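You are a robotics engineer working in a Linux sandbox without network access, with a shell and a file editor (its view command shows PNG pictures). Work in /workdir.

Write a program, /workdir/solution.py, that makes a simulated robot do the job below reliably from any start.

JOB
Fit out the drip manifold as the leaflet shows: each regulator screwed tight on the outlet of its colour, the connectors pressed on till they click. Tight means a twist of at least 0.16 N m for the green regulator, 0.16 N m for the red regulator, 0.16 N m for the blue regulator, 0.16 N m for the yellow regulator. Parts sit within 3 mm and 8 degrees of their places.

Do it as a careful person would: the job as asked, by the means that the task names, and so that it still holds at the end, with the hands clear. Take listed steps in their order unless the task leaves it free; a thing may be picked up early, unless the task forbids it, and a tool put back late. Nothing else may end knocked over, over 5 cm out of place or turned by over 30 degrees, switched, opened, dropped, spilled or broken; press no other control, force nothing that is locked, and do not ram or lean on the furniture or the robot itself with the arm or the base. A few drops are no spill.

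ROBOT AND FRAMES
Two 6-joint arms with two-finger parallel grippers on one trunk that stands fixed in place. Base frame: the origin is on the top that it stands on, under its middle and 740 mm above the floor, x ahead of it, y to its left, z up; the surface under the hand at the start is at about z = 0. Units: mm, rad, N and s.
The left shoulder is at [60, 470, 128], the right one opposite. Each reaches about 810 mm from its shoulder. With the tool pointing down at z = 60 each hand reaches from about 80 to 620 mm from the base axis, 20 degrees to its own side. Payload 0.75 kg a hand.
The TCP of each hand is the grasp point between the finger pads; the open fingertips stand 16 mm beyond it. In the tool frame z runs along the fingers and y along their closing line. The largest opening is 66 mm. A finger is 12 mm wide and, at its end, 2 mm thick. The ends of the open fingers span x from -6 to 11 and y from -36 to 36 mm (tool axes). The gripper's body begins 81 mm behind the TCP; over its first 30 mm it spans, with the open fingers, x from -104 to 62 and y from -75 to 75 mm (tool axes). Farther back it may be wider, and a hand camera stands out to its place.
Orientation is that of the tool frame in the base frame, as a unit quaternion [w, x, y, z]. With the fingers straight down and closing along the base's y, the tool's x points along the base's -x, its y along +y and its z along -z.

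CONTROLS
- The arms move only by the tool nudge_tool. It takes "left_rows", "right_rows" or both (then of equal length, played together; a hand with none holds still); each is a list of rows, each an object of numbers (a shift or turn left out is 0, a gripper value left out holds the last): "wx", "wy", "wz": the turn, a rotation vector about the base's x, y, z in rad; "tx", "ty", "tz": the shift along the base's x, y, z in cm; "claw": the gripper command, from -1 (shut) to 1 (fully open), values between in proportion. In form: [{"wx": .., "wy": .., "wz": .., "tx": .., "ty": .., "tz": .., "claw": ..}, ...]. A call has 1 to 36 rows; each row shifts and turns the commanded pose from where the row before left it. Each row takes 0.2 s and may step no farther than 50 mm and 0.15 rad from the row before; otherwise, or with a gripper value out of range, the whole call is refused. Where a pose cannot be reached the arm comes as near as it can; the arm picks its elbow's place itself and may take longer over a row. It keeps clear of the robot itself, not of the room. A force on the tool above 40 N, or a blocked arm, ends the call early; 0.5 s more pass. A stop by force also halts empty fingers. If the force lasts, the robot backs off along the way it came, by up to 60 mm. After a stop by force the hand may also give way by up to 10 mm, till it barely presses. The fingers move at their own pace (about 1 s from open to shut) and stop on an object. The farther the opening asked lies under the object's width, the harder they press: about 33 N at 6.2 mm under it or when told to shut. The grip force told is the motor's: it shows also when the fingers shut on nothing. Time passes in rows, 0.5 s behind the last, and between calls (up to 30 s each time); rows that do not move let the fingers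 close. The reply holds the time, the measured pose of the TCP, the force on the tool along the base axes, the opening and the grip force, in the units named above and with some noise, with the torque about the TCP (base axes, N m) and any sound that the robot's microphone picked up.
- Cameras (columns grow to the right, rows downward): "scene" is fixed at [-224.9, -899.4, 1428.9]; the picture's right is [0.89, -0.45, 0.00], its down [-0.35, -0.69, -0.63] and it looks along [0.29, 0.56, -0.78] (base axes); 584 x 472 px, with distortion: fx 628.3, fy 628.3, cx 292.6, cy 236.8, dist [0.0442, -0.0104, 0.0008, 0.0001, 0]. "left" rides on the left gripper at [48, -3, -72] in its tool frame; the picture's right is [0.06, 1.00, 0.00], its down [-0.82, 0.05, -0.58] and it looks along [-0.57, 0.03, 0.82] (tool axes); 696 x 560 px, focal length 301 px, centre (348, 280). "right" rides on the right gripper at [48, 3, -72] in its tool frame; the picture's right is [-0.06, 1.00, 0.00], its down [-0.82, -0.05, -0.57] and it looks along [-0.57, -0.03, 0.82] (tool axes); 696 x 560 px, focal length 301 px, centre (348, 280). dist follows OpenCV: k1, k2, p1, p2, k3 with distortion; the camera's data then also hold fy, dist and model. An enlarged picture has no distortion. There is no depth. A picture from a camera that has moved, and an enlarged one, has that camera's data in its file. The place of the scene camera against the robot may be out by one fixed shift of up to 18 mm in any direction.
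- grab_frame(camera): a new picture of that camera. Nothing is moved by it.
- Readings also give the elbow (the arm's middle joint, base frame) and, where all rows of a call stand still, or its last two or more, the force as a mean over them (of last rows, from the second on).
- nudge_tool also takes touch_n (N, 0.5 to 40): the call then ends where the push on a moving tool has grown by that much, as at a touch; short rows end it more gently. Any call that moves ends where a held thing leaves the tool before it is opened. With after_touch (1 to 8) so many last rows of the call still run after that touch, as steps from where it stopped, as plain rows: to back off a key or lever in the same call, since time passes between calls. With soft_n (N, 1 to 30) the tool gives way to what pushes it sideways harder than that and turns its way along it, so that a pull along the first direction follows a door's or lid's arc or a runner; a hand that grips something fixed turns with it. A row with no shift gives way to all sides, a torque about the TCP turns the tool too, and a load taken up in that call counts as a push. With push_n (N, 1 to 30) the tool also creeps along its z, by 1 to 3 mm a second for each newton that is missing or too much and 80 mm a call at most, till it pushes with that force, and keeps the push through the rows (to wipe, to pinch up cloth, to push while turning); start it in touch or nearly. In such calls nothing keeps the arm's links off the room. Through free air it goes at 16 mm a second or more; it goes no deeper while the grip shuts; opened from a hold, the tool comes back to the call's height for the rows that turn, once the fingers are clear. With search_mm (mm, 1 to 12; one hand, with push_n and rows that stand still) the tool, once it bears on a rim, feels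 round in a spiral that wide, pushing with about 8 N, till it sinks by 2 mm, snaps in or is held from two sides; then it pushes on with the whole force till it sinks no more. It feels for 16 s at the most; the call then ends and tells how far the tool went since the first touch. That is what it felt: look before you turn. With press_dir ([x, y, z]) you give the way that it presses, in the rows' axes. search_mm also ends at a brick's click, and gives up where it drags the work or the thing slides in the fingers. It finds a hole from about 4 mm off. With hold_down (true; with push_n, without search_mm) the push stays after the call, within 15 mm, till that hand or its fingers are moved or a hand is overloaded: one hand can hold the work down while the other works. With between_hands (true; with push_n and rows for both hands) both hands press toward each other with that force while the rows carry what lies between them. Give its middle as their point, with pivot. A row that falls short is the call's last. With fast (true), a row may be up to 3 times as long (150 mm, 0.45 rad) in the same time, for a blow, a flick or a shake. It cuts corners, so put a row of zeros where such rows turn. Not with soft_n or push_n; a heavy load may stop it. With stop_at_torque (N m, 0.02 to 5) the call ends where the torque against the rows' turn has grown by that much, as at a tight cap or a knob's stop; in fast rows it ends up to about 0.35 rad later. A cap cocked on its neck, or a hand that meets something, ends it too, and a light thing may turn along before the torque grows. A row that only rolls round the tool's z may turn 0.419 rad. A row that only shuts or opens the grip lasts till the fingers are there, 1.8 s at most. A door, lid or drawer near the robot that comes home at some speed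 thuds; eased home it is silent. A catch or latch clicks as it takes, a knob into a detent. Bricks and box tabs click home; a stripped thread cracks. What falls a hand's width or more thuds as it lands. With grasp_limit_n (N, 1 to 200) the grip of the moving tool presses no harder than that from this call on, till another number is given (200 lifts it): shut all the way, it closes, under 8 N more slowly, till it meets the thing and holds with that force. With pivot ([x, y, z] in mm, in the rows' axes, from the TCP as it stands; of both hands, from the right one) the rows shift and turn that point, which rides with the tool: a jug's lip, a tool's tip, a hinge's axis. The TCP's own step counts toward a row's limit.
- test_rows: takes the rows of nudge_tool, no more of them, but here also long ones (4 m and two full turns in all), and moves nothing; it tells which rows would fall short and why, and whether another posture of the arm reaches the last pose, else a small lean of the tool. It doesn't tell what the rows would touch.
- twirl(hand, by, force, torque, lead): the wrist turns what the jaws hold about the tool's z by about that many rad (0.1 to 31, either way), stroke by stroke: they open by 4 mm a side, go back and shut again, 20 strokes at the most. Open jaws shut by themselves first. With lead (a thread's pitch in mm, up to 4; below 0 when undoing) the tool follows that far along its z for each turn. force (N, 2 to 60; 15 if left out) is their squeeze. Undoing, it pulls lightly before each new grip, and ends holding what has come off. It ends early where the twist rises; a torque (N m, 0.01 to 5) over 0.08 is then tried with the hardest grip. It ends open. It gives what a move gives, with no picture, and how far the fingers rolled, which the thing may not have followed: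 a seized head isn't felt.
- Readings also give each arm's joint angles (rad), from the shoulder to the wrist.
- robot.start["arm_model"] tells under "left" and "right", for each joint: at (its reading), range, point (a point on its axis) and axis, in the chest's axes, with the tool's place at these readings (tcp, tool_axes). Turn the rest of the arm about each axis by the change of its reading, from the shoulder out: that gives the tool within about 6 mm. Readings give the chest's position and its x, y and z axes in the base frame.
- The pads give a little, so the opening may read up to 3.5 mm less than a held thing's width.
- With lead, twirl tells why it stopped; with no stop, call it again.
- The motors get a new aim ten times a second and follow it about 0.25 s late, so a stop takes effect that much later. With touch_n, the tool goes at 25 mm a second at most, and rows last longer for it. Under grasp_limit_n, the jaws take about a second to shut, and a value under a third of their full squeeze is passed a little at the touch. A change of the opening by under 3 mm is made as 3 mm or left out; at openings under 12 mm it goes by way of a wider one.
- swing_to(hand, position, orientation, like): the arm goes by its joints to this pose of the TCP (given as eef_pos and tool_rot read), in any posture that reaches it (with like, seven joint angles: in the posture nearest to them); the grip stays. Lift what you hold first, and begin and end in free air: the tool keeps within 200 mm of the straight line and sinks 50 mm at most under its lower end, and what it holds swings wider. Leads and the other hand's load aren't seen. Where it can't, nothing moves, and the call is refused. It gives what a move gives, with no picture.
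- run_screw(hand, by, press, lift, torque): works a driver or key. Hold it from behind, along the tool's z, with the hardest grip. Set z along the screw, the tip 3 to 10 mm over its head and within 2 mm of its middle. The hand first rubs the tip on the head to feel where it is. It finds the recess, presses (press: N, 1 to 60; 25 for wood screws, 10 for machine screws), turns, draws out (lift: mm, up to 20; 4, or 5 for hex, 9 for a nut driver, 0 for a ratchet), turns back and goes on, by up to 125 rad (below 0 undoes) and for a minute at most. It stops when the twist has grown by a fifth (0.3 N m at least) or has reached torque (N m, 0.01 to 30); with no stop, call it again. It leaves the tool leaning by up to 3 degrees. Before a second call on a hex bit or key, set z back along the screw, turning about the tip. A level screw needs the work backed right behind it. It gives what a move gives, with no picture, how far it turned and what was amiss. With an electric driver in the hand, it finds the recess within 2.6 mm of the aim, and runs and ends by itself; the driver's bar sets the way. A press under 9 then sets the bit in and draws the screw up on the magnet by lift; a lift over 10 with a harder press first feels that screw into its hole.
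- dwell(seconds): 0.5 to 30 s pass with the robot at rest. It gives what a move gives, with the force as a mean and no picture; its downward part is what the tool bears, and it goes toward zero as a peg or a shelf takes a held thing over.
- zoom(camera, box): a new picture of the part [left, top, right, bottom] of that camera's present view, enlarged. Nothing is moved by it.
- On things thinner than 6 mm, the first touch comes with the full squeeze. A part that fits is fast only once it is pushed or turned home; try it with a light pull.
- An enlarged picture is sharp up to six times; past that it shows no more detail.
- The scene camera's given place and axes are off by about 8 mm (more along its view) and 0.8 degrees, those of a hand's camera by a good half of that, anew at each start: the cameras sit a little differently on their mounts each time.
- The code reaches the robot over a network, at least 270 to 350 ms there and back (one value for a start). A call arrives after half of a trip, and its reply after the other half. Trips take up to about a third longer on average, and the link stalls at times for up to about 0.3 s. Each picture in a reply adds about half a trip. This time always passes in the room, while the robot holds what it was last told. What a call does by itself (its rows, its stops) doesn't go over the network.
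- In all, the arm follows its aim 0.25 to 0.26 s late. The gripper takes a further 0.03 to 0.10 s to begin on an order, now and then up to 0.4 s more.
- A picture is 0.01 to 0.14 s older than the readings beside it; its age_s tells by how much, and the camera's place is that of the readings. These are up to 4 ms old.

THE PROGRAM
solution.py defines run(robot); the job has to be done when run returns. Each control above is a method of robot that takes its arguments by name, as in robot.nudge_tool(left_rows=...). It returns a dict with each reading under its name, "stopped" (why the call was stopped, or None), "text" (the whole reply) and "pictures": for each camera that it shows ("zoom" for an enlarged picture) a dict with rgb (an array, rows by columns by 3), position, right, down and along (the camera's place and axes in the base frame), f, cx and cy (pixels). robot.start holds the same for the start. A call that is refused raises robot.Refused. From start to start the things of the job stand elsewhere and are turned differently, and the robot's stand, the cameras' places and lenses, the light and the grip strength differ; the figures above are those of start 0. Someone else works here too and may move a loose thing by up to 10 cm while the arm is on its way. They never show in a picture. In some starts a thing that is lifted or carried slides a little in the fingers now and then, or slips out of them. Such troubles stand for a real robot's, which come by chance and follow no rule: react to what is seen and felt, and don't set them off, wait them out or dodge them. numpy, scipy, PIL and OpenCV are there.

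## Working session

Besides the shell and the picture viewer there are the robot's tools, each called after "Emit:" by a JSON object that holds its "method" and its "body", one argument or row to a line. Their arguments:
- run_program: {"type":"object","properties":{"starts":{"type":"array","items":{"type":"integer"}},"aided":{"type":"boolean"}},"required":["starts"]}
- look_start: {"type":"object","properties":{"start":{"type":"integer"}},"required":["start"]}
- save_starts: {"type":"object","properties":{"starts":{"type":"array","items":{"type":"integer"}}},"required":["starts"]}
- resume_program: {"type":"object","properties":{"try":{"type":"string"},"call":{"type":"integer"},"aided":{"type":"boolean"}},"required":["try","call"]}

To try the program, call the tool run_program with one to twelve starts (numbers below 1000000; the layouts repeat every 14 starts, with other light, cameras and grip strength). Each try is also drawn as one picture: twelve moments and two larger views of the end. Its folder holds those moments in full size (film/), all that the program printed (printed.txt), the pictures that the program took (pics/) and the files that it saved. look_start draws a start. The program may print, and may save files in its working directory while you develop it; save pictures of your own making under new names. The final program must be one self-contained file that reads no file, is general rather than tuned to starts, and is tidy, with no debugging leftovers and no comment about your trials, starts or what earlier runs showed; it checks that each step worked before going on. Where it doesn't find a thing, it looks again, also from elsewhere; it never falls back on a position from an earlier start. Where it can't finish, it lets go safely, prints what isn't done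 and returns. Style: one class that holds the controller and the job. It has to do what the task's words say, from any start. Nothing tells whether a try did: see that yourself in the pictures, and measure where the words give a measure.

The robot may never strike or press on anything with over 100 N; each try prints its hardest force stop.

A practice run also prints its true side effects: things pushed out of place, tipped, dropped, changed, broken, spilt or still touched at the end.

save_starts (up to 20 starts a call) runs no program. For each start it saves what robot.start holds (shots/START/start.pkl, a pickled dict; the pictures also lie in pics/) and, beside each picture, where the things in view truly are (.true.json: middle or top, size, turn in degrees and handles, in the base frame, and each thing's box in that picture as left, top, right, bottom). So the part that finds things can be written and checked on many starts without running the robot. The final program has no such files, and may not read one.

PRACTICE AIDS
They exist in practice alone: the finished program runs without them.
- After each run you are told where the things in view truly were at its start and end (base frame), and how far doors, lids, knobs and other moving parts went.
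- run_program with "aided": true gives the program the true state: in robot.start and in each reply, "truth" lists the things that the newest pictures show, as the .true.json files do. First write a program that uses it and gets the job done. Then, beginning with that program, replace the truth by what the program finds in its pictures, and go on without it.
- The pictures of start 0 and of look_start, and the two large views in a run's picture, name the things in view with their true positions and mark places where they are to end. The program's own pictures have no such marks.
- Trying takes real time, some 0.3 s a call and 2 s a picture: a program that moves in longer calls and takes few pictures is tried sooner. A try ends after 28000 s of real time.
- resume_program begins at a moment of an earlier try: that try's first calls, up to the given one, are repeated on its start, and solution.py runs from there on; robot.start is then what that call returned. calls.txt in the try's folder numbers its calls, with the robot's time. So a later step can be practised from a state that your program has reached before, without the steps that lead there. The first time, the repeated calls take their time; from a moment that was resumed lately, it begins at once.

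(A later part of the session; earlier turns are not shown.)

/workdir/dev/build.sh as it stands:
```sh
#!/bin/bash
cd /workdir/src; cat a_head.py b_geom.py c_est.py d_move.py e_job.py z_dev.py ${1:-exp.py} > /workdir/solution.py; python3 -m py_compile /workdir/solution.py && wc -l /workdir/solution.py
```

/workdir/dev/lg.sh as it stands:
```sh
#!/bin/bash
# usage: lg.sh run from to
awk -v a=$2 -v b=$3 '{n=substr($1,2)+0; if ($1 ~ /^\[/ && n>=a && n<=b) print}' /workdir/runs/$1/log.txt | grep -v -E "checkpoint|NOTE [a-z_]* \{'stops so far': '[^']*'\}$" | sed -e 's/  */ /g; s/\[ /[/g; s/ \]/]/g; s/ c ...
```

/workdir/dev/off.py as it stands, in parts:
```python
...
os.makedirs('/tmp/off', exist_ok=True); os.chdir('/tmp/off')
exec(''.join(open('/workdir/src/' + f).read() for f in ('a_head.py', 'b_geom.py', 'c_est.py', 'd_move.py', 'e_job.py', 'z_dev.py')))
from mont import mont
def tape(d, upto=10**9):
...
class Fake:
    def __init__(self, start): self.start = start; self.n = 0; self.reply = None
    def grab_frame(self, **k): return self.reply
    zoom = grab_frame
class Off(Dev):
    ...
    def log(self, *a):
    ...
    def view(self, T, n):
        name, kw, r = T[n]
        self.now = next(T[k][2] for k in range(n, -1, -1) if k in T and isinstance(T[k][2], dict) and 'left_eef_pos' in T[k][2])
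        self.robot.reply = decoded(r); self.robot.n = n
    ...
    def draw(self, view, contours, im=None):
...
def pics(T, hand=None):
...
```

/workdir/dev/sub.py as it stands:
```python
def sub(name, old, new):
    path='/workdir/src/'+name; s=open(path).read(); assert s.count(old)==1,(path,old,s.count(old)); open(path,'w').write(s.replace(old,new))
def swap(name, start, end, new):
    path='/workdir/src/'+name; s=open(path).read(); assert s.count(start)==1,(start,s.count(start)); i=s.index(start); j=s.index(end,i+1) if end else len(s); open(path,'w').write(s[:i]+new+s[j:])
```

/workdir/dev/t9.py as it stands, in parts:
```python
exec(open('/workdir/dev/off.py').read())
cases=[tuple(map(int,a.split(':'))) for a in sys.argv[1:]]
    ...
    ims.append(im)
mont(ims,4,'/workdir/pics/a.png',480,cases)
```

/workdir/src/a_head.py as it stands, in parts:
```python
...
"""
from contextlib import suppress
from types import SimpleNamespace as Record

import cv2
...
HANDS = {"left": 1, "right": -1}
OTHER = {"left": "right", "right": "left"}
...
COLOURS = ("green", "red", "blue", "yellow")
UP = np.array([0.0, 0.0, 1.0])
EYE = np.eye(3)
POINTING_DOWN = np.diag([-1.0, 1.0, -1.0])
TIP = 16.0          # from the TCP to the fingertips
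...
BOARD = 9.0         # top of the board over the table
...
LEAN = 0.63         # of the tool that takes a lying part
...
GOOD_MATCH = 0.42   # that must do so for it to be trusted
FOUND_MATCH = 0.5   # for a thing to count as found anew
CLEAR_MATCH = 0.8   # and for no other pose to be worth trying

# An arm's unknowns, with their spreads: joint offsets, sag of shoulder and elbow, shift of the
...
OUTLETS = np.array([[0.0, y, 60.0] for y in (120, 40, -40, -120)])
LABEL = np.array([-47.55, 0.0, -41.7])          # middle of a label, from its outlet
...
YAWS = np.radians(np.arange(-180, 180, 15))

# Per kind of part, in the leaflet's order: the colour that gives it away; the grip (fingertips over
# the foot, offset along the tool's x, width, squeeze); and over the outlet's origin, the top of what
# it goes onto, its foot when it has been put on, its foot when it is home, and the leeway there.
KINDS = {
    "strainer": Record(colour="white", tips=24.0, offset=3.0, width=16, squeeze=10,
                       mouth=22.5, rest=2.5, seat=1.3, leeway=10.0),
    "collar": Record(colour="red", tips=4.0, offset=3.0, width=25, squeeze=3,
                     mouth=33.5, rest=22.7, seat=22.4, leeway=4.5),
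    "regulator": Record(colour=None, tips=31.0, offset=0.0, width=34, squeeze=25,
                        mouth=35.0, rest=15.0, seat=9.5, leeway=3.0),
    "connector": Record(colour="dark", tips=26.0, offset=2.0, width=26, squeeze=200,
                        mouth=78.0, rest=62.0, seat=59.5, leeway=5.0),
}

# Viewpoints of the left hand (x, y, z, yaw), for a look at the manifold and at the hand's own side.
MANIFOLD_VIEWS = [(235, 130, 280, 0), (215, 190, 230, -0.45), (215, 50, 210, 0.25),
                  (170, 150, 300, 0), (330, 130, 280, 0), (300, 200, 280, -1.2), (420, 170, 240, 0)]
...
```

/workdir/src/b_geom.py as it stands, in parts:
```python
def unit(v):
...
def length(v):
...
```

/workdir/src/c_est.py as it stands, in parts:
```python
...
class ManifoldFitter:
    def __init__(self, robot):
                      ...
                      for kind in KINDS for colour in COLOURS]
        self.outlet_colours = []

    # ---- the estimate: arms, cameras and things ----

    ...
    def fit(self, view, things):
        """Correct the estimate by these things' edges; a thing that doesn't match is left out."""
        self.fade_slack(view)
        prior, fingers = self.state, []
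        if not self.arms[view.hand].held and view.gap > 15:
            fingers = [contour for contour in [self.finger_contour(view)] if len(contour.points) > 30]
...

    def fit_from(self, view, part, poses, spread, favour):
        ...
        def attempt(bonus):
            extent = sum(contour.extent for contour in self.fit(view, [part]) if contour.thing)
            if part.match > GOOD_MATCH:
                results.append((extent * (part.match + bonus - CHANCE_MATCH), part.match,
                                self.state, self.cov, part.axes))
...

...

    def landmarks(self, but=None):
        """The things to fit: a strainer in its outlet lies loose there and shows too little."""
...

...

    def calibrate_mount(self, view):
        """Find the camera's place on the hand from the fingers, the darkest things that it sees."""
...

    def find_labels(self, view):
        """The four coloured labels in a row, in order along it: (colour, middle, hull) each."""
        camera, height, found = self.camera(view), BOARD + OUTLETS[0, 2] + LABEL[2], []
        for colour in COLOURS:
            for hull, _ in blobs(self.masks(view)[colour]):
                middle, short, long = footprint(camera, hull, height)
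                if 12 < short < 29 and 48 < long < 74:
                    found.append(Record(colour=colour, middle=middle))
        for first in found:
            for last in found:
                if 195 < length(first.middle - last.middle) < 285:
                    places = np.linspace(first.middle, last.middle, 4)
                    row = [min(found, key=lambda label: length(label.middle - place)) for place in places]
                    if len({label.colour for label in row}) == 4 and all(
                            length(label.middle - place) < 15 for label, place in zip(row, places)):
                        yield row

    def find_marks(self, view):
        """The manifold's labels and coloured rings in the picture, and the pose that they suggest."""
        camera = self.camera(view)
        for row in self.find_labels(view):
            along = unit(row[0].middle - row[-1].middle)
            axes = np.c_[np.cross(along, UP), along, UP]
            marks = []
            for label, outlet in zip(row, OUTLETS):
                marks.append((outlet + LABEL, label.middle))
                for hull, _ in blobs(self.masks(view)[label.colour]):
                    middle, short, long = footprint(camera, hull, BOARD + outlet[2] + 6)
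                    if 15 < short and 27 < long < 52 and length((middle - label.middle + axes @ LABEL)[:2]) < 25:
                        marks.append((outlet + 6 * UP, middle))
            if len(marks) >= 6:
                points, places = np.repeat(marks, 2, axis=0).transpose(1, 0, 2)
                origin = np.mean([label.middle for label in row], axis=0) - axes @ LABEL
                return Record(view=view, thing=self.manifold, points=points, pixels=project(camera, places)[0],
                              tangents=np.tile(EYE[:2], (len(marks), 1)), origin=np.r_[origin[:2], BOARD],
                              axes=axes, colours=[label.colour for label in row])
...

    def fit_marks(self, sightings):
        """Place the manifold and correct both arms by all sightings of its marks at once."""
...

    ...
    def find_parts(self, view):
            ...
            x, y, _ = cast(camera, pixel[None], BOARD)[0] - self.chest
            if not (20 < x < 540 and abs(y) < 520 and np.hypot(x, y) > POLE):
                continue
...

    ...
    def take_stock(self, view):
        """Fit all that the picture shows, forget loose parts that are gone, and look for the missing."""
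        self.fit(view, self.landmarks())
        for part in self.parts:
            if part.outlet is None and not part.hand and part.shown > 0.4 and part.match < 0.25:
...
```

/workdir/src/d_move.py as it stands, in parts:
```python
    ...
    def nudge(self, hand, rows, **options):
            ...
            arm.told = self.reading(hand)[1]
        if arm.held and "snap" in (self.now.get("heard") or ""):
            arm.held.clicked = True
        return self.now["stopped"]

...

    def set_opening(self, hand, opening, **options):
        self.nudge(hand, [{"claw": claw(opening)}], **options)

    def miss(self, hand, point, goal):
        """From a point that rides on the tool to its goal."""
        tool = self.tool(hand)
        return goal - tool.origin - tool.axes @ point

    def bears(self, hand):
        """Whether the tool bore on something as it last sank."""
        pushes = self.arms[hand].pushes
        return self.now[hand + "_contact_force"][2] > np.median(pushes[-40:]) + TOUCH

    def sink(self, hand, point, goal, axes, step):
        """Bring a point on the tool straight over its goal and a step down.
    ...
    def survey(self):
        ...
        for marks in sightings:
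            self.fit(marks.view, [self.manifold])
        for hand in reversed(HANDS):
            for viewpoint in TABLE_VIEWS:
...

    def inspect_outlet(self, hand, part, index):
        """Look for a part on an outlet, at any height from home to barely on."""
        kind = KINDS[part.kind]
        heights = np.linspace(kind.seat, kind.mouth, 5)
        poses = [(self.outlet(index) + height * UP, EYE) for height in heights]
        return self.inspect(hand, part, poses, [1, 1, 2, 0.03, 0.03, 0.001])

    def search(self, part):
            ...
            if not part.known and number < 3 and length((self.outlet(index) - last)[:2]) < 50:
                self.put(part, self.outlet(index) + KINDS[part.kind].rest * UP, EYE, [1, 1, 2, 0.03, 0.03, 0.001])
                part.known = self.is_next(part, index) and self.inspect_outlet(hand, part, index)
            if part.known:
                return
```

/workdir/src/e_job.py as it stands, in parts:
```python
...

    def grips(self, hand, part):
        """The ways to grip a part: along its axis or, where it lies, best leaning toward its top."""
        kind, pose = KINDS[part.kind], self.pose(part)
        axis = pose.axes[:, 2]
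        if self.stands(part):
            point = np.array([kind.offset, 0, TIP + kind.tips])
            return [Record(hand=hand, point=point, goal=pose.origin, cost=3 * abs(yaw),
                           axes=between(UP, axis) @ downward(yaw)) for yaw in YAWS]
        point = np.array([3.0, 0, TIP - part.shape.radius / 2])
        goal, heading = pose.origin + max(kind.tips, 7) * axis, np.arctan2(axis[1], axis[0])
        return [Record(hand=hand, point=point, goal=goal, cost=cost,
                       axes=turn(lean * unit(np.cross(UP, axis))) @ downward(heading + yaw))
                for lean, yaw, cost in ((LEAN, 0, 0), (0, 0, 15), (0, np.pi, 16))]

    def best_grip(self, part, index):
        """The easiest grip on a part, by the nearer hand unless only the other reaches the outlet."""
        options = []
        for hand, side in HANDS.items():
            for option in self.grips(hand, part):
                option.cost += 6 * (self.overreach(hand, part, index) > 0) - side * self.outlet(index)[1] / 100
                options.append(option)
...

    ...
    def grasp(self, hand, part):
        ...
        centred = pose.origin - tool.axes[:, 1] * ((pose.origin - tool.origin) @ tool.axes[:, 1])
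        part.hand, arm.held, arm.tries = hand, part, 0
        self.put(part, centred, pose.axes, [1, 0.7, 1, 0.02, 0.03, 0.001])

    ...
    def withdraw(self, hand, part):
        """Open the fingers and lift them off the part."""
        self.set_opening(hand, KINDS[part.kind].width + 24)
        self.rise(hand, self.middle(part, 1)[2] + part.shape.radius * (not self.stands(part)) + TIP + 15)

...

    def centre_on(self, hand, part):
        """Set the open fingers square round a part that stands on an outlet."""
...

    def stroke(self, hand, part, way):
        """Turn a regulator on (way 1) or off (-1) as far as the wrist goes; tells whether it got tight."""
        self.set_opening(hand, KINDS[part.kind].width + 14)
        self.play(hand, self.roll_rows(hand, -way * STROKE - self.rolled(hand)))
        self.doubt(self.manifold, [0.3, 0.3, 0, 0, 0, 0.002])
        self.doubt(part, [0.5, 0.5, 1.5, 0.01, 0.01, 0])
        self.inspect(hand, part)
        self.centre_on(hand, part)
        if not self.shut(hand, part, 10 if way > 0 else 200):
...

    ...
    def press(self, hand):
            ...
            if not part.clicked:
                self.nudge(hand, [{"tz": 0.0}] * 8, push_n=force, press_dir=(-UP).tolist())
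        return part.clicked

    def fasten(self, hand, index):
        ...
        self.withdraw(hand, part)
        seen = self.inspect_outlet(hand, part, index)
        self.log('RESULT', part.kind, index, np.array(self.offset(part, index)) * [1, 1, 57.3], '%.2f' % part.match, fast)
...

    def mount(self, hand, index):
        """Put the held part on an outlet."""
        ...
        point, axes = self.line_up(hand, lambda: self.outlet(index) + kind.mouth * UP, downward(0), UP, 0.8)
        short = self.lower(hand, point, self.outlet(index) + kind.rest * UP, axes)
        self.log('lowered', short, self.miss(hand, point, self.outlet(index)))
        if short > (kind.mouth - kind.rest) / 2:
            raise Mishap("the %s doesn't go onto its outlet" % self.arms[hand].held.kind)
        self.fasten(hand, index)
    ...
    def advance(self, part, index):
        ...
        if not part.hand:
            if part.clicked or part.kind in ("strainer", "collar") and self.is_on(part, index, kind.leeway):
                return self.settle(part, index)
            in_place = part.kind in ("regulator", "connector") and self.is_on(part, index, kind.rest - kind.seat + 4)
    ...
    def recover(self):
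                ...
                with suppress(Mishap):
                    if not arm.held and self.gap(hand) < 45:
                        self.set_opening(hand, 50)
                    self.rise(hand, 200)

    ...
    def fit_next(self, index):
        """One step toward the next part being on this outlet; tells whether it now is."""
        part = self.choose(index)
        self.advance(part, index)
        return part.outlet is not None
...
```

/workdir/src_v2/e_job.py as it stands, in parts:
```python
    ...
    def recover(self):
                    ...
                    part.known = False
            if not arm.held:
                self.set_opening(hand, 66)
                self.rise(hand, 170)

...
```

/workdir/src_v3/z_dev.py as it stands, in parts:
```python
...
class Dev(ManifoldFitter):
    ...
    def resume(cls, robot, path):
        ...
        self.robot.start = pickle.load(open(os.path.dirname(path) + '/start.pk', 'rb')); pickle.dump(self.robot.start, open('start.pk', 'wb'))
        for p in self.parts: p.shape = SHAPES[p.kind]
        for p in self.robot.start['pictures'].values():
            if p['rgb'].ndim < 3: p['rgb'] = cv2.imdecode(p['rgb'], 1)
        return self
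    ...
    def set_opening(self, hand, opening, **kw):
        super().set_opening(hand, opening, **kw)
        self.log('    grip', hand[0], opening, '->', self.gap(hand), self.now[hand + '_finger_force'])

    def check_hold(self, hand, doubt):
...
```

```bash
cd /workdir; rm -rf src_v4; cp -r src src_v4; cat > /tmp/e7.py <<'E'
from sub import *
# --- manifold tracking
sub('c_est.py','''        self.fade_slack(view)
        prior, fingers = self.state, []
''','''        prior, fingers = self.state, []
''')
sub('c_est.py','''        self.outlet_colours = []

''','''        self.manifold_lost = False
        self.outlet_colours = []

''')
swap('c_est.py','    def landmarks(self, but=None):','    def calibrate_mount','''    def track(self, view, but=None):
        """Fit the known things; the manifold stands loose, so where it doesn't match it may have slid.

        A strainer in its outlet is left out: it shows too little there.
        """
        self.fade_slack(view)
        things = [self.manifold] + [part for part in self.parts if part is not but
                                    and not (part.kind == "strainer" and part.outlet is not None)]
        before = self.state, self.cov
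        for slide, needed in ((0, FOUND_MATCH), (3, SURE_MATCH), (9, SURE_MATCH), (0, 0)):
            self.state, self.cov = before
            self.doubt(self.manifold, [slide, slide, 0, 0, 0, slide / 200])
            contours = [contour for contour in self.fit(view, things)
                        if contour.thing and (contour.thing is self.manifold or contour.thing.outlet is not None)]
            extents = [contour.extent for contour in contours]
            if sum(extents) < 80:
                return
            match = np.average([contour.match for contour in contours], weights=extents)
            if match >= needed:
                self.manifold_lost = match < GOOD_MATCH
                return

    def inspect(self, hand, part, poses=(), spread=None, favour=0.2):
        """Take an enlarged picture of a part and fit it; tells whether it was made out."""
        view = self.picture(hand, self.middle(part, 0.25 if part.hand else 0.5))
        self.track(view, but=part)
        return self.fit_from(view, part, poses, spread, favour)

''')
sub('c_est.py','''        self.fit(view, self.landmarks())
''','''        self.track(view)
''')
sub('a_head.py','''CLEAR_MATCH = 0.8   # and for no other pose to be worth trying
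''','''SURE_MATCH = 0.6    # for it to be believed in an unlikely place
CLEAR_MATCH = 0.8   # and for no other pose to be worth trying
''')
swap('c_est.py','    def find_labels(self, view):','    def fit_marks','''    def find_labels(self, view):
        """Rows of the four coloured labels, each with the manifold's pose that it suggests."""
        camera, height, found = self.camera(view), BOARD + OUTLETS[0, 2] + LABEL[2], []
        for colour in COLOURS:
            for hull, _ in blobs(self.masks(view)[colour]):
                middle, short, long = footprint(camera, hull, height)
                if 12 < short < 29 and 48 < long < 74:
                    found.append((colour, middle))
        for (_, first), (_, last) in permutations(found, 2):
            places = np.linspace(first, last, 4)
            colours, middles = zip(*(min(found, key=lambda label: length(label[1] - place)) for place in places))
            if 195 < length(first - last) < 285 and len(set(colours)) == 4 and abs(middles - places).max() < 13:
                along = unit(first - last)
                axes = np.c_[np.cross(along, UP), along, UP]
                origin = np.r_[(np.mean(middles, axis=0) - axes @ LABEL)[:2], BOARD]
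                yield Record(colours=colours, middles=middles, origin=origin, axes=axes)

    def find_marks(self, view):
        """The manifold's labels and coloured rings in the picture; the rings tell which way it faces."""
        camera = self.camera(view)
        for labels in self.find_labels(view):
            marks = []
            for colour, label, outlet in zip(labels.colours, labels.middles, OUTLETS):
                marks.append((outlet + LABEL, label))
                for hull, _ in blobs(self.masks(view)[colour]):
                    middle, short, long = footprint(camera, hull, BOARD + outlet[2] + 6)
                    if 15 < short and 27 < long < 52 and length((middle - label + labels.axes @ LABEL)[:2]) < 25:
                        marks.append((outlet + 6 * UP, middle))
            if len(marks) >= 6:
                points, places = np.repeat(marks, 2, axis=0).transpose(1, 0, 2)
                return Record(view=view, thing=self.manifold, points=points, pixels=project(camera, places)[0],
                              tangents=np.tile(EYE[:2], (len(marks), 1)), **vars(labels))
        return None

''')
sub('a_head.py','from contextlib import suppress\n','from contextlib import suppress\nfrom itertools import permutations\n')
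sub('d_move.py','''            self.fit(marks.view, [self.manifold])
''','''            self.track(marks.view)
''')
sub('d_move.py','''    def inspect_outlet(self''','''    def find_manifold(self):
        """Find the manifold anew by its labels, with an empty hand."""
        hand = min(HANDS, key=lambda hand: bool(self.arms[hand].held))
        for viewpoint in MANIFOLD_VIEWS:
            view = self.go_and_look(hand, *viewpoint)
            for labels in self.find_labels(view):
                if labels.colours == self.outlet_colours:
                    self.put(self.manifold, labels.origin, labels.axes, [5, 5, 0.01, 1e-4, 1e-4, 0.03])
            self.take_stock(view)
            if not self.manifold_lost:
                return
        raise Unfinished("the manifold isn't to be found")

    def inspect_outlet(self''')
sub('e_job.py','''        self.doubt(self.manifold, [0.3, 0.3, 0, 0, 0, 0.002])
        self.doubt(part, [0.5, 0.5, 1.5, 0.01, 0.01, 0])
        self.inspect(hand, part)
''','''        self.doubt(self.manifold, [1, 1, 0, 0, 0, 0.004])
        self.doubt(part, [1, 1, 1.5, 0.01, 0.01, 0])
        self.inspect(hand, part)
        self.require_manifold()
''')
sub('e_job.py','''    def centre_on(self''','''    def require_manifold(self):
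        if self.manifold_lost:
            raise Mishap("the manifold isn't where it was")

    def centre_on(self''')
sub('e_job.py','''        part = self.choose(index)
''','''        if self.manifold_lost:
            self.find_manifold()
        part = self.choose(index)
''')
# --- opening, unloading, pop
sub('d_move.py','''    def set_opening(self, hand, opening, **options):
        self.nudge(hand, [{"claw": claw(opening)}], **options)
''','''    def set_opening(self, hand, opening, **options):
        return self.nudge(hand, [{"claw": claw(opening)}], **options)

    def open_fingers(self, hand, opening):
        """Open the fingers, again if a stop has halted them."""
        for _ in range(3):
            if not self.set_opening(hand, opening) and self.gap(hand) > opening - 6:
                return
        raise Mishap("the fingers don't open")

    def push(self, hand, force):
        """Press straight down with this force; the tool backs off if it presses harder."""
        self.nudge(hand, [{"tz": 0.0}] * 8, push_n=force, press_dir=(-UP).tolist())
''')
sub('d_move.py','''        if arm.held and "snap" in (self.now.get("heard") or ""):
            arm.held.clicked = True
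''','''        heard = self.now.get("heard") or ""
        for part in self.parts:
            if part.outlet is None and "pop" in heard:
                part.clicked = False
            elif part is arm.held and "snap" in heard:
                part.clicked = True
''')
sub('e_job.py','''        self.set_opening(hand, KINDS[part.kind].width + 24)
        self.rise''','''        self.open_fingers(hand, KINDS[part.kind].width + 24)
        self.rise''')
sub('e_job.py','''        self.set_opening(hand, KINDS[part.kind].width + 14)
        self.play(''','''        self.open_fingers(hand, KINDS[part.kind].width + 14)
        self.play(''')
sub('e_job.py','''                self.set_opening(hand, KINDS[part.kind].width + 14)
                self.inspect_outlet(hand, part, index)
''','''                self.open_fingers(hand, KINDS[part.kind].width + 14)
                self.doubt(self.manifold, [1, 1, 0, 0, 0, 0.004])
                self.inspect_outlet(hand, part, index)
                self.require_manifold()
''')
sub('e_job.py','''                self.nudge(hand, [{"tz": 0.0}] * 8, push_n=force, press_dir=(-UP).tolist())
        return part.clicked
''','''                self.push(hand, force)
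        self.push(hand, 2)
        return part.clicked
''')
swap('e_job.py','''        seen = self.inspect_outlet(hand, part, index)''','''    def mount(''','''        self.doubt(self.manifold, [0.7, 0.7, 0, 0, 0, 0.003])
        seen = self.inspect_outlet(hand, part, index)
        self.log('RESULT', part.kind, index, np.array(self.offset(part, index)) * [1, 1, 57.3], '%.2f' % part.match, fast)
        sits = self.is_on(part, index, KINDS[part.kind].leeway) if seen else part.kind == "strainer"
        if not (fast and sits and (part.clicked or part.kind != "connector")):
            part.known = seen
            raise Mishap("the %s doesn't sit on its outlet" % part.kind)
        self.settle(part, index)

''')
sub('e_job.py','''        short = self.lower(hand, point, self.outlet(index) + kind.rest * UP, axes)
        self.log('lowered', short, self.miss(hand, point, self.outlet(index)))
        if short > (kind.mouth - kind.rest) / 2:
''','''        self.require_manifold()
        short = self.lower(hand, point, self.outlet(index) + kind.rest * UP, axes)
        self.log('lowered', short, self.miss(hand, point, self.outlet(index)))
        if kind.rest + short > kind.entered:
''')
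sub('e_job.py','''            if part.clicked or part.kind in ("strainer", "collar") and self.is_on(part, index, kind.leeway):
''','''            if (part.clicked or part.kind in ("strainer", "collar")) and self.is_on(part, index, kind.leeway):
''')
sub('e_job.py','''        part.hand, arm.held, arm.tries = hand, part, 0
''','''        part.hand, part.clicked, arm.held, arm.tries = hand, False, part, 0
''')
sub('e_job.py','''                    if not arm.held and self.gap(hand) < 45:
                        self.set_opening(hand, 50)
''','''                    if not arm.held:
                        self.set_opening(hand, max(self.gap(hand), 50))
''')
swap('a_head.py','# Per kind of part','# Viewpoints','''# Per kind of part, in the leaflet's order: the colour that gives it away; the grip (fingertips over
# the foot, offset along the tool's x, width, squeeze); and over the outlet's origin, the top of what
# it goes onto, then its foot once it has entered, when it has been put on and when it is home, and
# the leeway there.
KINDS = {
    "strainer": Record(colour="white", tips=24.0, offset=3.0, width=16, squeeze=10,
                       mouth=22.5, entered=12.5, rest=2.5, seat=1.3, leeway=10.0),
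    "collar": Record(colour="red", tips=4.0, offset=3.0, width=25, squeeze=3,
                     mouth=33.5, entered=28.0, rest=22.7, seat=22.4, leeway=4.5),
    "regulator": Record(colour=None, tips=31.0, offset=0.0, width=34, squeeze=25,
                        mouth=35.0, entered=25.0, rest=15.0, seat=9.5, leeway=3.0),
    "connector": Record(colour="dark", tips=26.0, offset=2.0, width=26, squeeze=200,
                        mouth=78.0, entered=77.0, rest=62.0, seat=59.5, leeway=5.0),
}

''')
# --- search
sub('d_move.py','''                self.put(part, self.outlet(index) + KINDS[part.kind].rest * UP, EYE, [1, 1, 2, 0.03, 0.03, 0.001])
                part.known = self.is_next(part, index) and self.inspect_outlet(hand, part, index)
''','''                kind = KINDS[part.kind]
                self.put(part, self.outlet(index) + kind.rest * UP, EYE, [1, 1, 2, 0.03, 0.03, 0.001])
                part.known = (self.is_next(part, index) and self.inspect_outlet(hand, part, index)
                              and part.match > SURE_MATCH and self.is_on(part, index, kind.mouth - kind.seat))
''')
sub('c_est.py','20 < x < 540','20 < x < 570')
# --- leaned grips
swap('e_job.py','    def grips(self','    def best_grip','''    def grips(self, hand, part):
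        """The ways to grip a part, each with its cost.

        One that stands is best taken along its axis, one that lies with a lean toward its top.
        """
        kind, pose = KINDS[part.kind], self.pose(part)
        axis = pose.axes[:, 2]
        if self.stands(part):
            point, goal = np.array([kind.offset, 0, TIP - 4]), pose.origin + (kind.tips + 4) * axis
            return [Record(hand=hand, point=point, goal=goal + 2 * abs(lean) * UP, cost=cost + 3 * abs(yaw),
                           axes=between(UP, axis) @ downward(yaw) @ turn(lean * EYE[1]))
                    for lean, cost in ((0, 0), (0.35, 18), (-0.35, 18), (0.6, 21), (-0.6, 21)) for yaw in YAWS]
        point = np.array([3.0, 0, TIP - part.shape.radius / 2])
        goal, heading = pose.origin + max(kind.tips, 7) * axis, np.arctan2(axis[1], axis[0])
        return [Record(hand=hand, point=point, goal=goal, cost=cost + 40 * abs(sway),
                       axes=turn(sway * axis) @ turn(lean * unit(np.cross(UP, axis))) @ downward(heading + yaw))
                for lean, yaw, cost in ((LEAN, 0, 0), (0, 0, 15), (0, np.pi, 16), (-0.4, 0, 24), (-0.4, np.pi, 24))
                for sway in (0, 0.3, -0.3)]

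''')
sub('z_dev.py','''        super().set_opening(hand, opening, **kw)
        self.log('    grip', hand[0], opening, '->', self.gap(hand), self.now[hand + '_finger_force'])
''','''        z = self.tool(hand).origin; stop = super().set_opening(hand, opening, **kw)
        self.log('    grip', hand[0], opening, '->', self.gap(hand), self.now[hand + '_finger_force'], self.tool(hand).origin - z)
        return stop
''')
sub('z_dev.py','''        for p in self.parts: p.shape = SHAPES[p.kind]
''','''        for p in self.parts: p.shape = SHAPES[p.kind]
        vars(self).setdefault('manifold_lost', False); self.outlet_colours = tuple(self.outlet_colours)
''')
E
PYTHONPATH=dev python3 /tmp/e7.py && bash dev/build.sh full.py; cat >> dev/off.py <<'E'
_load2 = load
def load(run, name):
    f = _load2(run, name); vars(f).setdefault('manifold_lost', False); f.outlet_colours = tuple(f.outlet_colours)
    return f
E
```

```text
1797 /workdir/solution.py
```

```bash
cd /workdir; cat > dev/t14.py <<'E'
exec(open('/workdir/dev/off.py').read())
run='013_start14'; T=tape(run,1130)
f=before(run,711); f.verbose=1; print(f.robot.n)
reg=[p for p in f.parts if p.kind=='regulator' and p.colour=='yellow'][0]
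for a in f.arms.values(): a.held=None
reg.hand=None; reg.known=False
f.verbose=0
f.now=T[717][2] if 'left_eef_pos' in T[717][2] else T[716][2]
for n in (715,717):
    v=f.view(T,n); f.track(v,but=reg); print(n,f.manifold_lost,f.pose(f.manifold).origin,rotvec(f.pose(f.manifold).axes)*57.3)
f.put(reg,f.outlet(3)+15*UP,EYE,[1,1,1.5,.03,.03,.001])
ims=[];ns=[n for n in pics(T) if 730<n<1130]
for n in ns:
    f.doubt(f.manifold,[1,1,0,0,0,.004]); f.doubt(reg,[1,1,1.5,.01,.01,0])
    v=f.view(T,n); t=time.time()
    if n>945: reg.known=False
    f.track(v,but=reg)
    if n<945: f.fit_from(v,reg,(),None,.2)
    print(n,T[n][0][:4],f.manifold_lost,f.pose(f.manifold).origin,rotvec(f.pose(f.manifold).axes)[2]*57.3,np.array(f.offset(reg,3))*[1,1,57.3],'%.2f'%(time.time()-t))
    if n>960: break
f.manifold_lost=True
f.put(f.manifold,f.pose(f.manifold).origin+[60,40,0],f.pose(f.manifold).axes,[1,1,.01,1e-4,1e-4,.003])
for n in [n for n in pics(T) if 965<n<1060 and T[n][0]=='grab_frame']:
    v=f.view(T,n); L=[l for l in f.find_labels(v) if l.colours==f.outlet_colours]
    print(n,f.tool(v.hand).origin,[(l.origin,rotvec(l.axes)[2]*57.3) for l in L])
E
python3 dev/t14.py
```

```text
695
715 False [280.34  33.48   9.  ] [-0.   -0.    0.42]
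717 False [280.35  33.5    9.  ] [-0.   -0.    0.43]
732 zoom False [275.56  33.84   9.  ] 0.29196727899930625 [0.75 6.19 1.03] 0.22
741 zoom False [273.93  32.17   9.  ] -0.09815229085660669 [1.51 6.5  1.36] 0.22
750 zoom False [271.79  29.83   9.  ] -0.7497066097733344 [1.47 5.36 1.37] 0.22
756 zoom False [271.39  29.45   9.  ] -0.807545643077236 [0.98 4.32 0.88] 0.21
761 zoom False [270.96  29.09   9.  ] -0.9297279597913084 [0.97 3.13 0.82] 0.22
768 zoom False [270.27  28.42   9.  ] -1.0626345631568568 [1.26 2.05 1.09] 0.22
775 zoom False [269.19  26.9    9.  ] -1.321712990310639 [1.04 0.82 1.01] 0.22
781 zoom False [270.07  29.54   9.  ] -1.3589775881790012 [0.84 0.08 0.71] 0.25
784 zoom False [273.35  25.5    9.  ] -0.9926263313290513 [0.53 0.86 0.47] 0.37
791 zoom False [273.62  25.11   9.  ] -1.1864845953355148 [0.52 2.11 0.62] 0.23
797 zoom False [273.87  25.21   9.  ] -1.2203943974511684 [0.58 3.21 0.67] 0.23
804 zoom False [273.97  24.96   9.  ] -1.29824902347364 [0.6  4.5  0.76] 0.24
811 zoom False [273.92  24.83   9.  ] -1.3297781858895663 [0.59 5.7  0.72] 0.23
817 zoom False [273.88  24.48   9.  ] -1.352849962632449 [0.57 6.93 0.79] 0.24
822 zoom False [269.38  25.83   9.  ] -1.4823036227003958 [1.04 6.96 0.59] 0.21
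829 zoom False [268.58  24.7    9.  ] -1.682286880729226 [0.71 5.71 0.6 ] 0.21
835 zoom False [267.88  23.88   9.  ] -1.8589273256593482 [0.98 4.72 0.84] 0.21
840 zoom False [267.37  23.36   9.  ] -1.953606400902989 [1.17 3.75 0.97] 0.22
849 zoom False [265.85  21.42   9.  ] -2.2928866260177743 [0.82 2.51 0.79] 0.22
858 zoom False [265.25  20.96   9.  ] -2.3466259839243615 [0.61 1.24 0.55] 0.21
865 zoom False [269.91  21.87   9.  ] -2.423140232554371 [0.82 0.49 0.63] 0.22
868 zoom False [269.89  19.63   9.  ] -2.3604536664855695 [0.58 1.02 0.47] 0.23
876 zoom False [268.46  17.06   9.  ] -2.68308801499282 [0.79 2.01 0.93] 0.23
883 zoom False [268.59  16.96   9.  ] -2.748051835986531 [0.71 3.22 0.86] 0.23
888 zoom False [268.65  16.98   9.  ] -2.777483338781254 [0.69 4.41 0.85] 0.24
895 zoom False [267.6   15.24   9.  ] -3.0693681622016236 [0.69 5.74 0.92] 0.23
904 zoom False [267.64  15.01   9.  ] -3.1283594077872463 [0.61 6.9  0.87] 0.24
911 zoom False [263.1   15.98   9.  ] -3.3394006833642202 [0.98 7.09 0.96] 0.22
917 zoom False [263.05  15.95   9.  ] -3.3364170075548634 [0.92 5.77 0.88] 0.22
923 zoom False [262.9   15.95   9.  ] -3.3241713173106895 [0.74 4.54 0.72] 0.22
930 zoom False [262.66  15.77   9.  ] -3.335190880188002 [0.71 3.56 0.63] 0.22
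935 zoom False [262.42  15.59   9.  ] -3.369349332316794 [1.12 2.67 0.93] 0.21
944 zoom False [263.85  17.53   9.  ] -3.445155690617628 [0.94 2.11 0.76] 0.25
948 grab False [267.51  15.32   9.  ] -3.563581906799636 [3.38 2.14 0.77] 0.26
950 zoom False [267.14  15.92   9.  ] -3.5645384861974447 [2.87 2.13 0.77] 0.17
966 grab False [262.28   8.4    9.  ] -4.762421078544201 [8.86 2.13 0.76] 0.28
966 [ 232.21 -105.7   229.19] [(array([262.32,   8.36,   9.  ]), np.float64(-4.824090619612151))]
969 [ 257.61 -114.7   234.17] [(array([262.47,   8.85,   9.  ]), np.float64(-4.760406573969307))]
972 [ 329.57 -109.41  228.74] []
975 [ 141.16 -107.03  227.88] []
977 [ 409.32 -109.72  231.18] []
980 [260.68 110.74 226.96] [(array([261.12,   7.15,   9.  ]), np.float64(-4.839088734396917))]
983 [ 256.05 -333.21  228.54] []
985 [327.29 112.69 225.29] []
988 [ 328.65 -329.17  226.88] []
991 [138.87 112.85 227.22] [(array([261.08,   7.44,   9.  ]), np.float64(-4.891664087366356))]
994 [ 141.98 -330.63  232.13] []
997 [407.77 110.49 225.12] []
1000 [ 410.   -328.21  227.14] []
1003 [257.43 333.93 229.81] []
1005 [328.61 328.5  228.08] []
1007 [144.02 325.31 232.4 ] []
1009 [405.06 332.34 225.  ] []
1013 [ 245.44 -110.5   225.79] [(array([262.33,   8.58,   9.  ]), np.float64(-4.8046874597168525))]
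1016 [ 257.87 -108.07  229.58] [(array([262.47,   8.59,   9.  ]), np.float64(-4.806190666923889))]
1019 [ 330.31 -110.4   230.19] []
1022 [ 411.27 -107.03  233.55] []
1024 [ 139.78 -107.7   224.01] []
1027 [257.72 112.02 226.32] [(array([261.27,   7.02,   9.  ]), np.float64(-4.828427807014553))]
1029 [330.38 109.79 230.33] []
1031 [410.98 109.37 228.25] []
1033 [138.04 107.65 225.67] [(array([261.38,   7.11,   9.  ]), np.float64(-4.977474903926091))]
1036 [ 256.33 -332.74  227.56] []
1038 [ 329.43 -327.9   228.72] []
1040 [ 412.25 -328.04  229.19] []
1042 [ 145.51 -328.39  236.28] []
1045 [256.23 332.11 228.73] []
1047 [328.82 328.59 228.49] []
1049 [410.31 328.2  228.99] []
1051 [143.82 327.57 232.5 ] []
```

```bash
cd /workdir; cat > src/exp.py <<'E'


class Dropper(Dev):
    chance = 0.0; drop_in = None; force_lean = None; drops = 0
    def grasp(self, hand, part):
        super().grasp(hand, part)
        self.drop_in = None
        if not getattr(part, 'dropped', 0) and self.rng.random() < self.chance:
            self.drop_in = int(self.rng.integers(9, 34))

    def fasten(self, hand, index):
        self.drop_in = None
        super().fasten(hand, index)

    def play(self, hand, rows):
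        part = self.arms[hand].held
        if part and self.drop_in is not None:
            if len(rows) > self.drop_in:
                k, self.drop_in, part.dropped = self.drop_in, None, 1
                rows = [dict(r) for r in rows[:k + 2]]; rows[k]['claw'] = claw(KINDS[part.kind].width + 8)
                super().play(hand, rows + [{'tz': 0.0}] * 3)
                self.log('DROPPED', part.kind, self.pose(part).origin)
                self.set_opening(hand, 0)
                raise Mishap('dropped')
            self.drop_in -= len(rows)
        super().play(hand, rows)

    def grips(self, hand, part):
        grips = super().grips(hand, part)
        if self.force_lean is not None:
            grips = [g for g in grips if abs((g.axes.T @ UP)[0] - np.sin(self.force_lean)) < 0.1]
        return grips

    def misplace(self, part, lean, goal):
        self.force_lean = lean
        self.pick(part, 1 if goal[1] > 0 else 2); hand = part.hand; self.force_lean = None
        options = []
        for yaw in YAWS:
            point, axes = self.carried(hand, downward(yaw), UP)
            options.append(Record(hand=hand, point=point, axes=axes, base=downward(yaw), cost=3 * abs(yaw), goal=np.array(goal, float)))
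        spot = self.easiest(options, KINDS[part.kind].width + 24)
        self.log('MISPLACE', part.kind, goal, spot.room)
        self.park(OTHER[hand])
        point, axes = self.line_up(hand, lambda: spot.goal, spot.base, UP, 4)
        self.lower(hand, point, spot.goal - UP, axes, 4)
        self.release(hand); self.withdraw(hand, part); self.make_out(hand, part); self.park(hand)
        return True


def run(robot):
    start = int(os.getcwd().split('start')[-1])
    f = Dropper(robot); f.rng = np.random.default_rng(start)
    if start == 30:
        f.survey()
        for kind, lean, goal in (('strainer', -0.6, (76, 10, 0)), ('collar', 0.6, (70, -40, 0)), ('regulator', -0.6, (82, 30, 0)), ('connector', 0.6, (82, -16, 0))):
            part = f.nearest(kind, np.array([300., 0, 0]), KINDS[kind].colour or f.outlet_colours[1])
            try:
                f.persist(f.misplace, part, lean, goal)
            except Unfinished as e:
                print(kind, e)
            f.force_lean = None
            f.persist(f.fit_next, 1, tries=10)
    else:
        f.chance = 0.55
        f.work()
    print('fitted', sum(p.outlet is not None for p in f.parts))
E
bash dev/build.sh exp.py; cat > dev/t15.py <<'E'
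exec(open('/workdir/dev/off.py').read())
run='013_start14'; T=tape(run,140)
f=load(run,'mishap_137'); f.verbose=1
part=[p for p in f.parts if p.hand][0]; hand=part.hand
print([(n,T[n][0]) for n in range(128,139)])
import subprocess; print(subprocess.run('bash /workdir/dev/lg.sh 013_start14 128 138',shell=True,capture_output=True,text=True).stdout)
E
python3 dev/t15.py
```

```text
1855 /workdir/solution.py
[(128, 'nudge_tool'), (129, 'nudge_tool'), (130, 'nudge_tool'), (131, 'nudge_tool'), (132, 'nudge_tool'), (133, 'nudge_tool'), (134, 'nudge_tool'), (135, 'nudge_tool'), (136, 'nudge_tool'), (137, 'zoom'), (138, 'dwell')]
[128 178] glide l [-0.62 -0.16 -6.99] -> [0.07 0.44 0.07] [0.06 0.25 -0.16] F [-0.1, 0.2, 1.8] 
[129 179] glide l [0.07 0.44 -4.16] -> [0.79 -0.14 0.33] [-0.37 -0.19 -0.14] F [-0.5, 1.1, 2.0] 
[130 181] glide l [0.79 -0.14 -5.63] -> [-0.24 0.85 -0.61] [-0.26 -0.01 0.27] F [0.0, -0.1, 2.9] 
[131 182] glide l [-0.24 0.85 -3.63] -> [-0.07 -0.49 1.56] [0.43 0.04 -0.03] F [0.9, -0.2, 2.5] 
[132 183] glide l [-0.07 -0.49 -5.02] -> [0.76 -0.96 0.18] [-0.05 -0.51 -0.] F [-1.5, 0.7, 1.4] 
[133 186] grip l 0 -> 15.2 9.6
[133 186] picked left [1.95 -0. 39.23] [0.22 -0.13]
[133 186] SET DOWN left slant 0.00
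[134 188] glide l [0. 0. 115.91] -> [0. -0.51 10.8] [-0.93 -1.37 -0.12] F [0.5, 0.0, -2.1] 
[135 192] glide l [-225.04 -277.47 0.8] -> [-1.18 -0.38 -8.09] [-1.46 2.13 0.43] F [0.0, 5.6, -1.2] 
[136 194] glide l [-1.18 -0.38 -91.01] -> [0.8 1.4 -4.54] [0.34 0.45 -0.16] F [-0.2, 0.5, 1.4] 
[137 194] fit left
[137 194] try strainer white 0.41 [143.24 -1.98 37.44]
[137 194] try strainer white 0.41 [143.27 -2.01 37.56]
[137 194] try strainer white 0.65 [143.74 -1.44 36.1]
[137 194] try strainer white 0.72 [156.48 -1.45 38.8]
[137 194] try strainer white 0.30 [145.99 -1.62 36.55]
[137 194] hold [-12.43 -0.21 37.38] [27.3 0.39] gap 15.2 0.72
[137 194] MISHAP the strainer has tipped in the fingers
```

```bash
cd /workdir; cat > dev/t15.py <<'E'
exec(open('/workdir/dev/off.py').read())
run='013_start14'; T=tape(run,140)
f=load(run,'mishap_137'); f.verbose=1
part=[p for p in f.parts if p.hand][0]; hand=part.hand
v=f.view(T,137); f.picture=lambda *a,**k:v
tool=f.tool(hand); f.put(part,tool.origin+tool.axes@[1.95,0,39.2],tool.axes@POINTING_DOWN,[1,.7,1,.02,.03,.001])
f.check_hold(hand,1.5)
cv2.imwrite('/workdir/pics/a.png',f.draw(v,f.contours(v,[part]))[...,::-1])
E
python3 dev/t15.py
```

```text
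  fit left  cpu 0.01
   try strainer white 0.41 [142.11  -1.3   36.93]
   try strainer white 0.50 [144.35  -2.06  34.29]
   try strainer white 0.40 [142.11  -1.31  36.93]
   try strainer white 0.72 [157.75  -1.08  37.92]
   try strainer white 0.73 [157.15  -1.21  38.5 ]
  hold [-13.69   0.17  38.27] [28.44 -0.24] gap 15.2 0.72
```

View /workdir/pics/a.png

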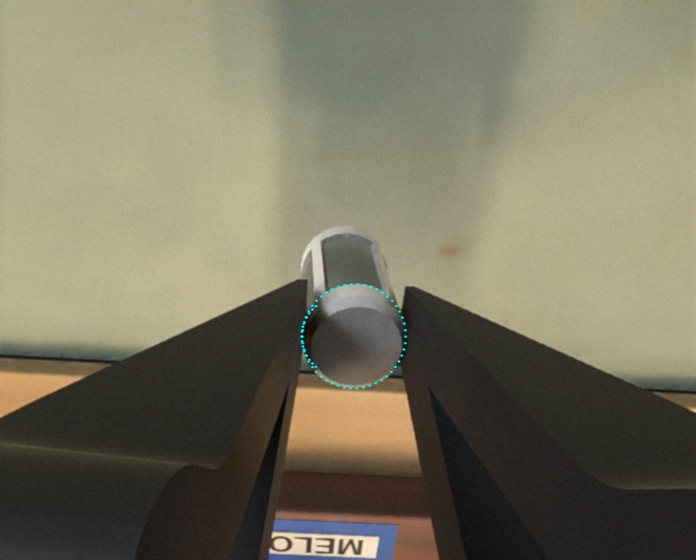

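```bash
cd /workdir; cat > dev/t15.py <<'E'
exec(open('/workdir/dev/off.py').read())
run='013_start14'; T=tape(run,140)
f=load(run,'mishap_137'); f.verbose=1
part=[p for p in f.parts if p.hand][0]; hand=part.hand
v=f.view(T,137); f.picture=lambda *a,**k:v
tool=f.tool(hand); ims=[]
for z,sp in ((39.2,[1.4,.7,1.4,.02,.04,.001]),(42,[2,.7,2,.03,.07,.001]),(45,[2,.7,2,.03,.07,.001])):
    s=f.state,f.cov
    f.put(part,tool.origin+tool.axes@[1.95,0,z],tool.axes@POINTING_DOWN,sp)
    cs=f.fit(v,[part]); print(cs[0].extent, f.state[part.slot][:3],(f.tool(hand).axes.T @ f.pose(part).axes)[:2, 2] * 57.3)
    im=cv2.resize(v.rgb[210:400,270:440],None,fx=4,fy=4,interpolation=cv2.INTER_CUBIC)
    t=f.edge_term(f.camera(v),cs[0]); o,d=nearest_edges(v.image,t.pixels,t.normals,3.5)
    for u,dd in zip(t.pixels,d): cv2.circle(im,tuple(np.round((u-[270,210]+.5)*4).astype(int)),2,(int(255*(1-dd)),int(255*dd),0),-1)
    ims.append(im); f.state,f.cov=s
cv2.imwrite('/workdir/pics/a.png',np.hstack(ims)[...,::-1])
E
python3 dev/t15.py
```

```text
   try strainer white 0.41 [143.28  -1.98  37.3 ]
103.0 [ 0.79 -0.68 38.84] [ 1.93 -0.64]
   try strainer white 0.51 [144.11  -1.97  35.05]
100.0 [-0.04 -0.65 41.09] [2.41 1.48]
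   try strainer white 0.52 [144.55  -2.08  33.79]
98.0 [-0.47 -0.76 42.35] [2.14 2.1 ]
```

View /workdir/pics/a.png

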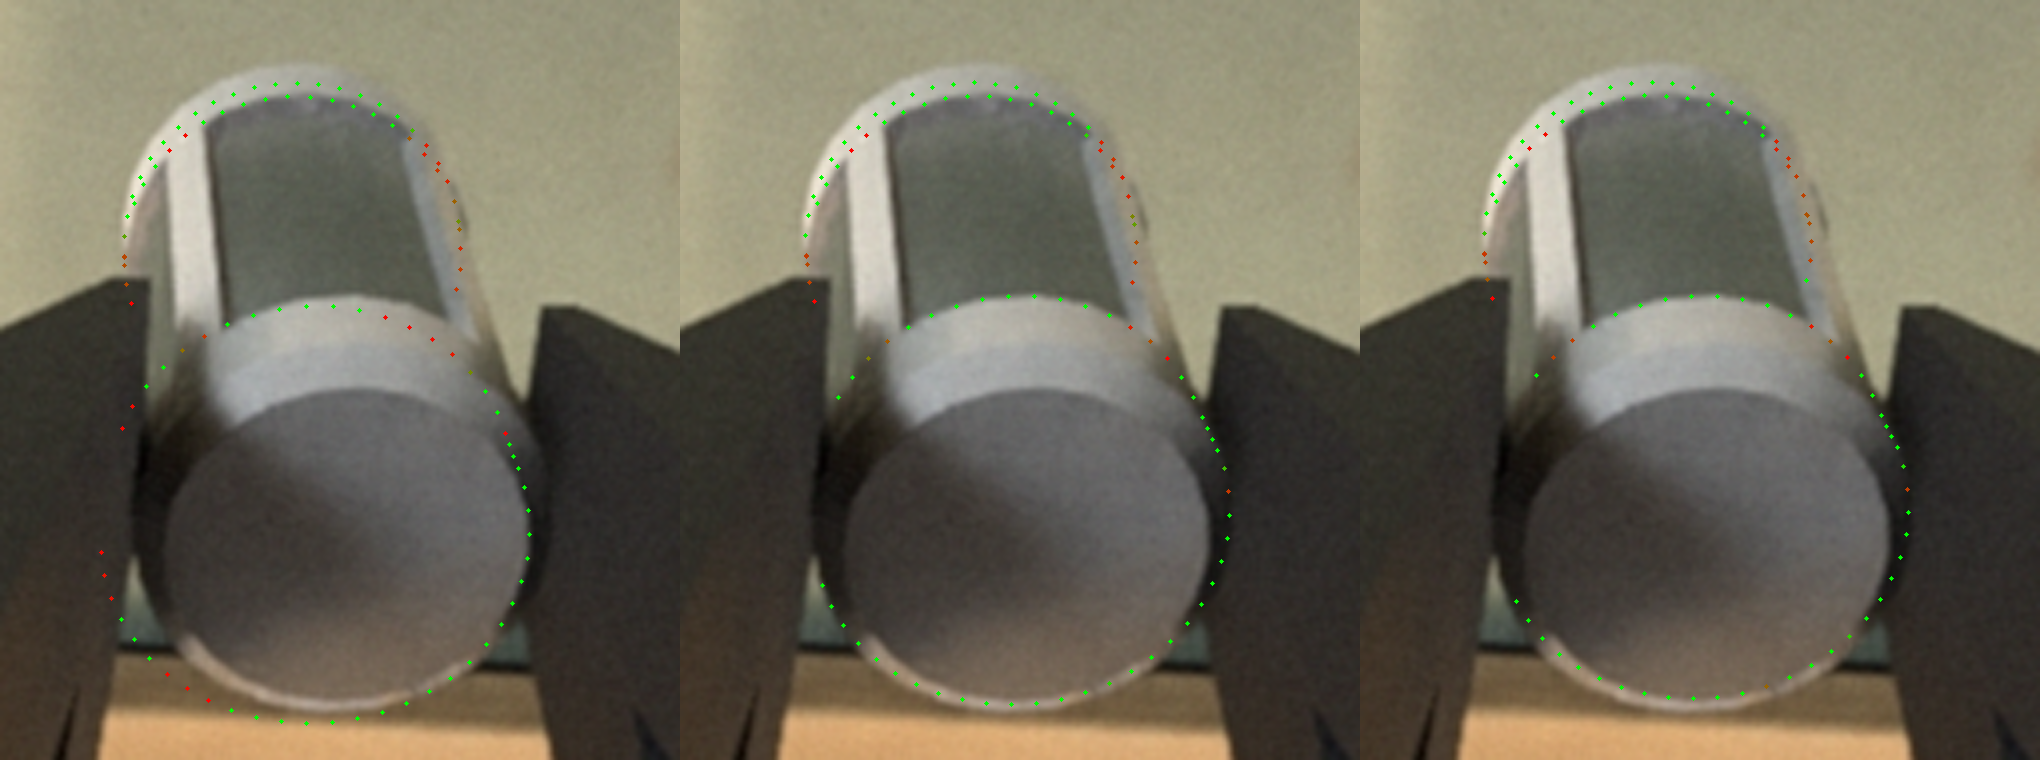

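```bash
cd /workdir; PYTHONPATH=dev python3 - <<'E'
from sub import *
sub('c_est.py','''            if part.match > GOOD_MATCH:
                results.append''','''            if part.match + bonus / 2 > GOOD_MATCH:
                results.append''')
E
bash dev/build.sh exp.py
```

```text
1855 /workdir/solution.py
```

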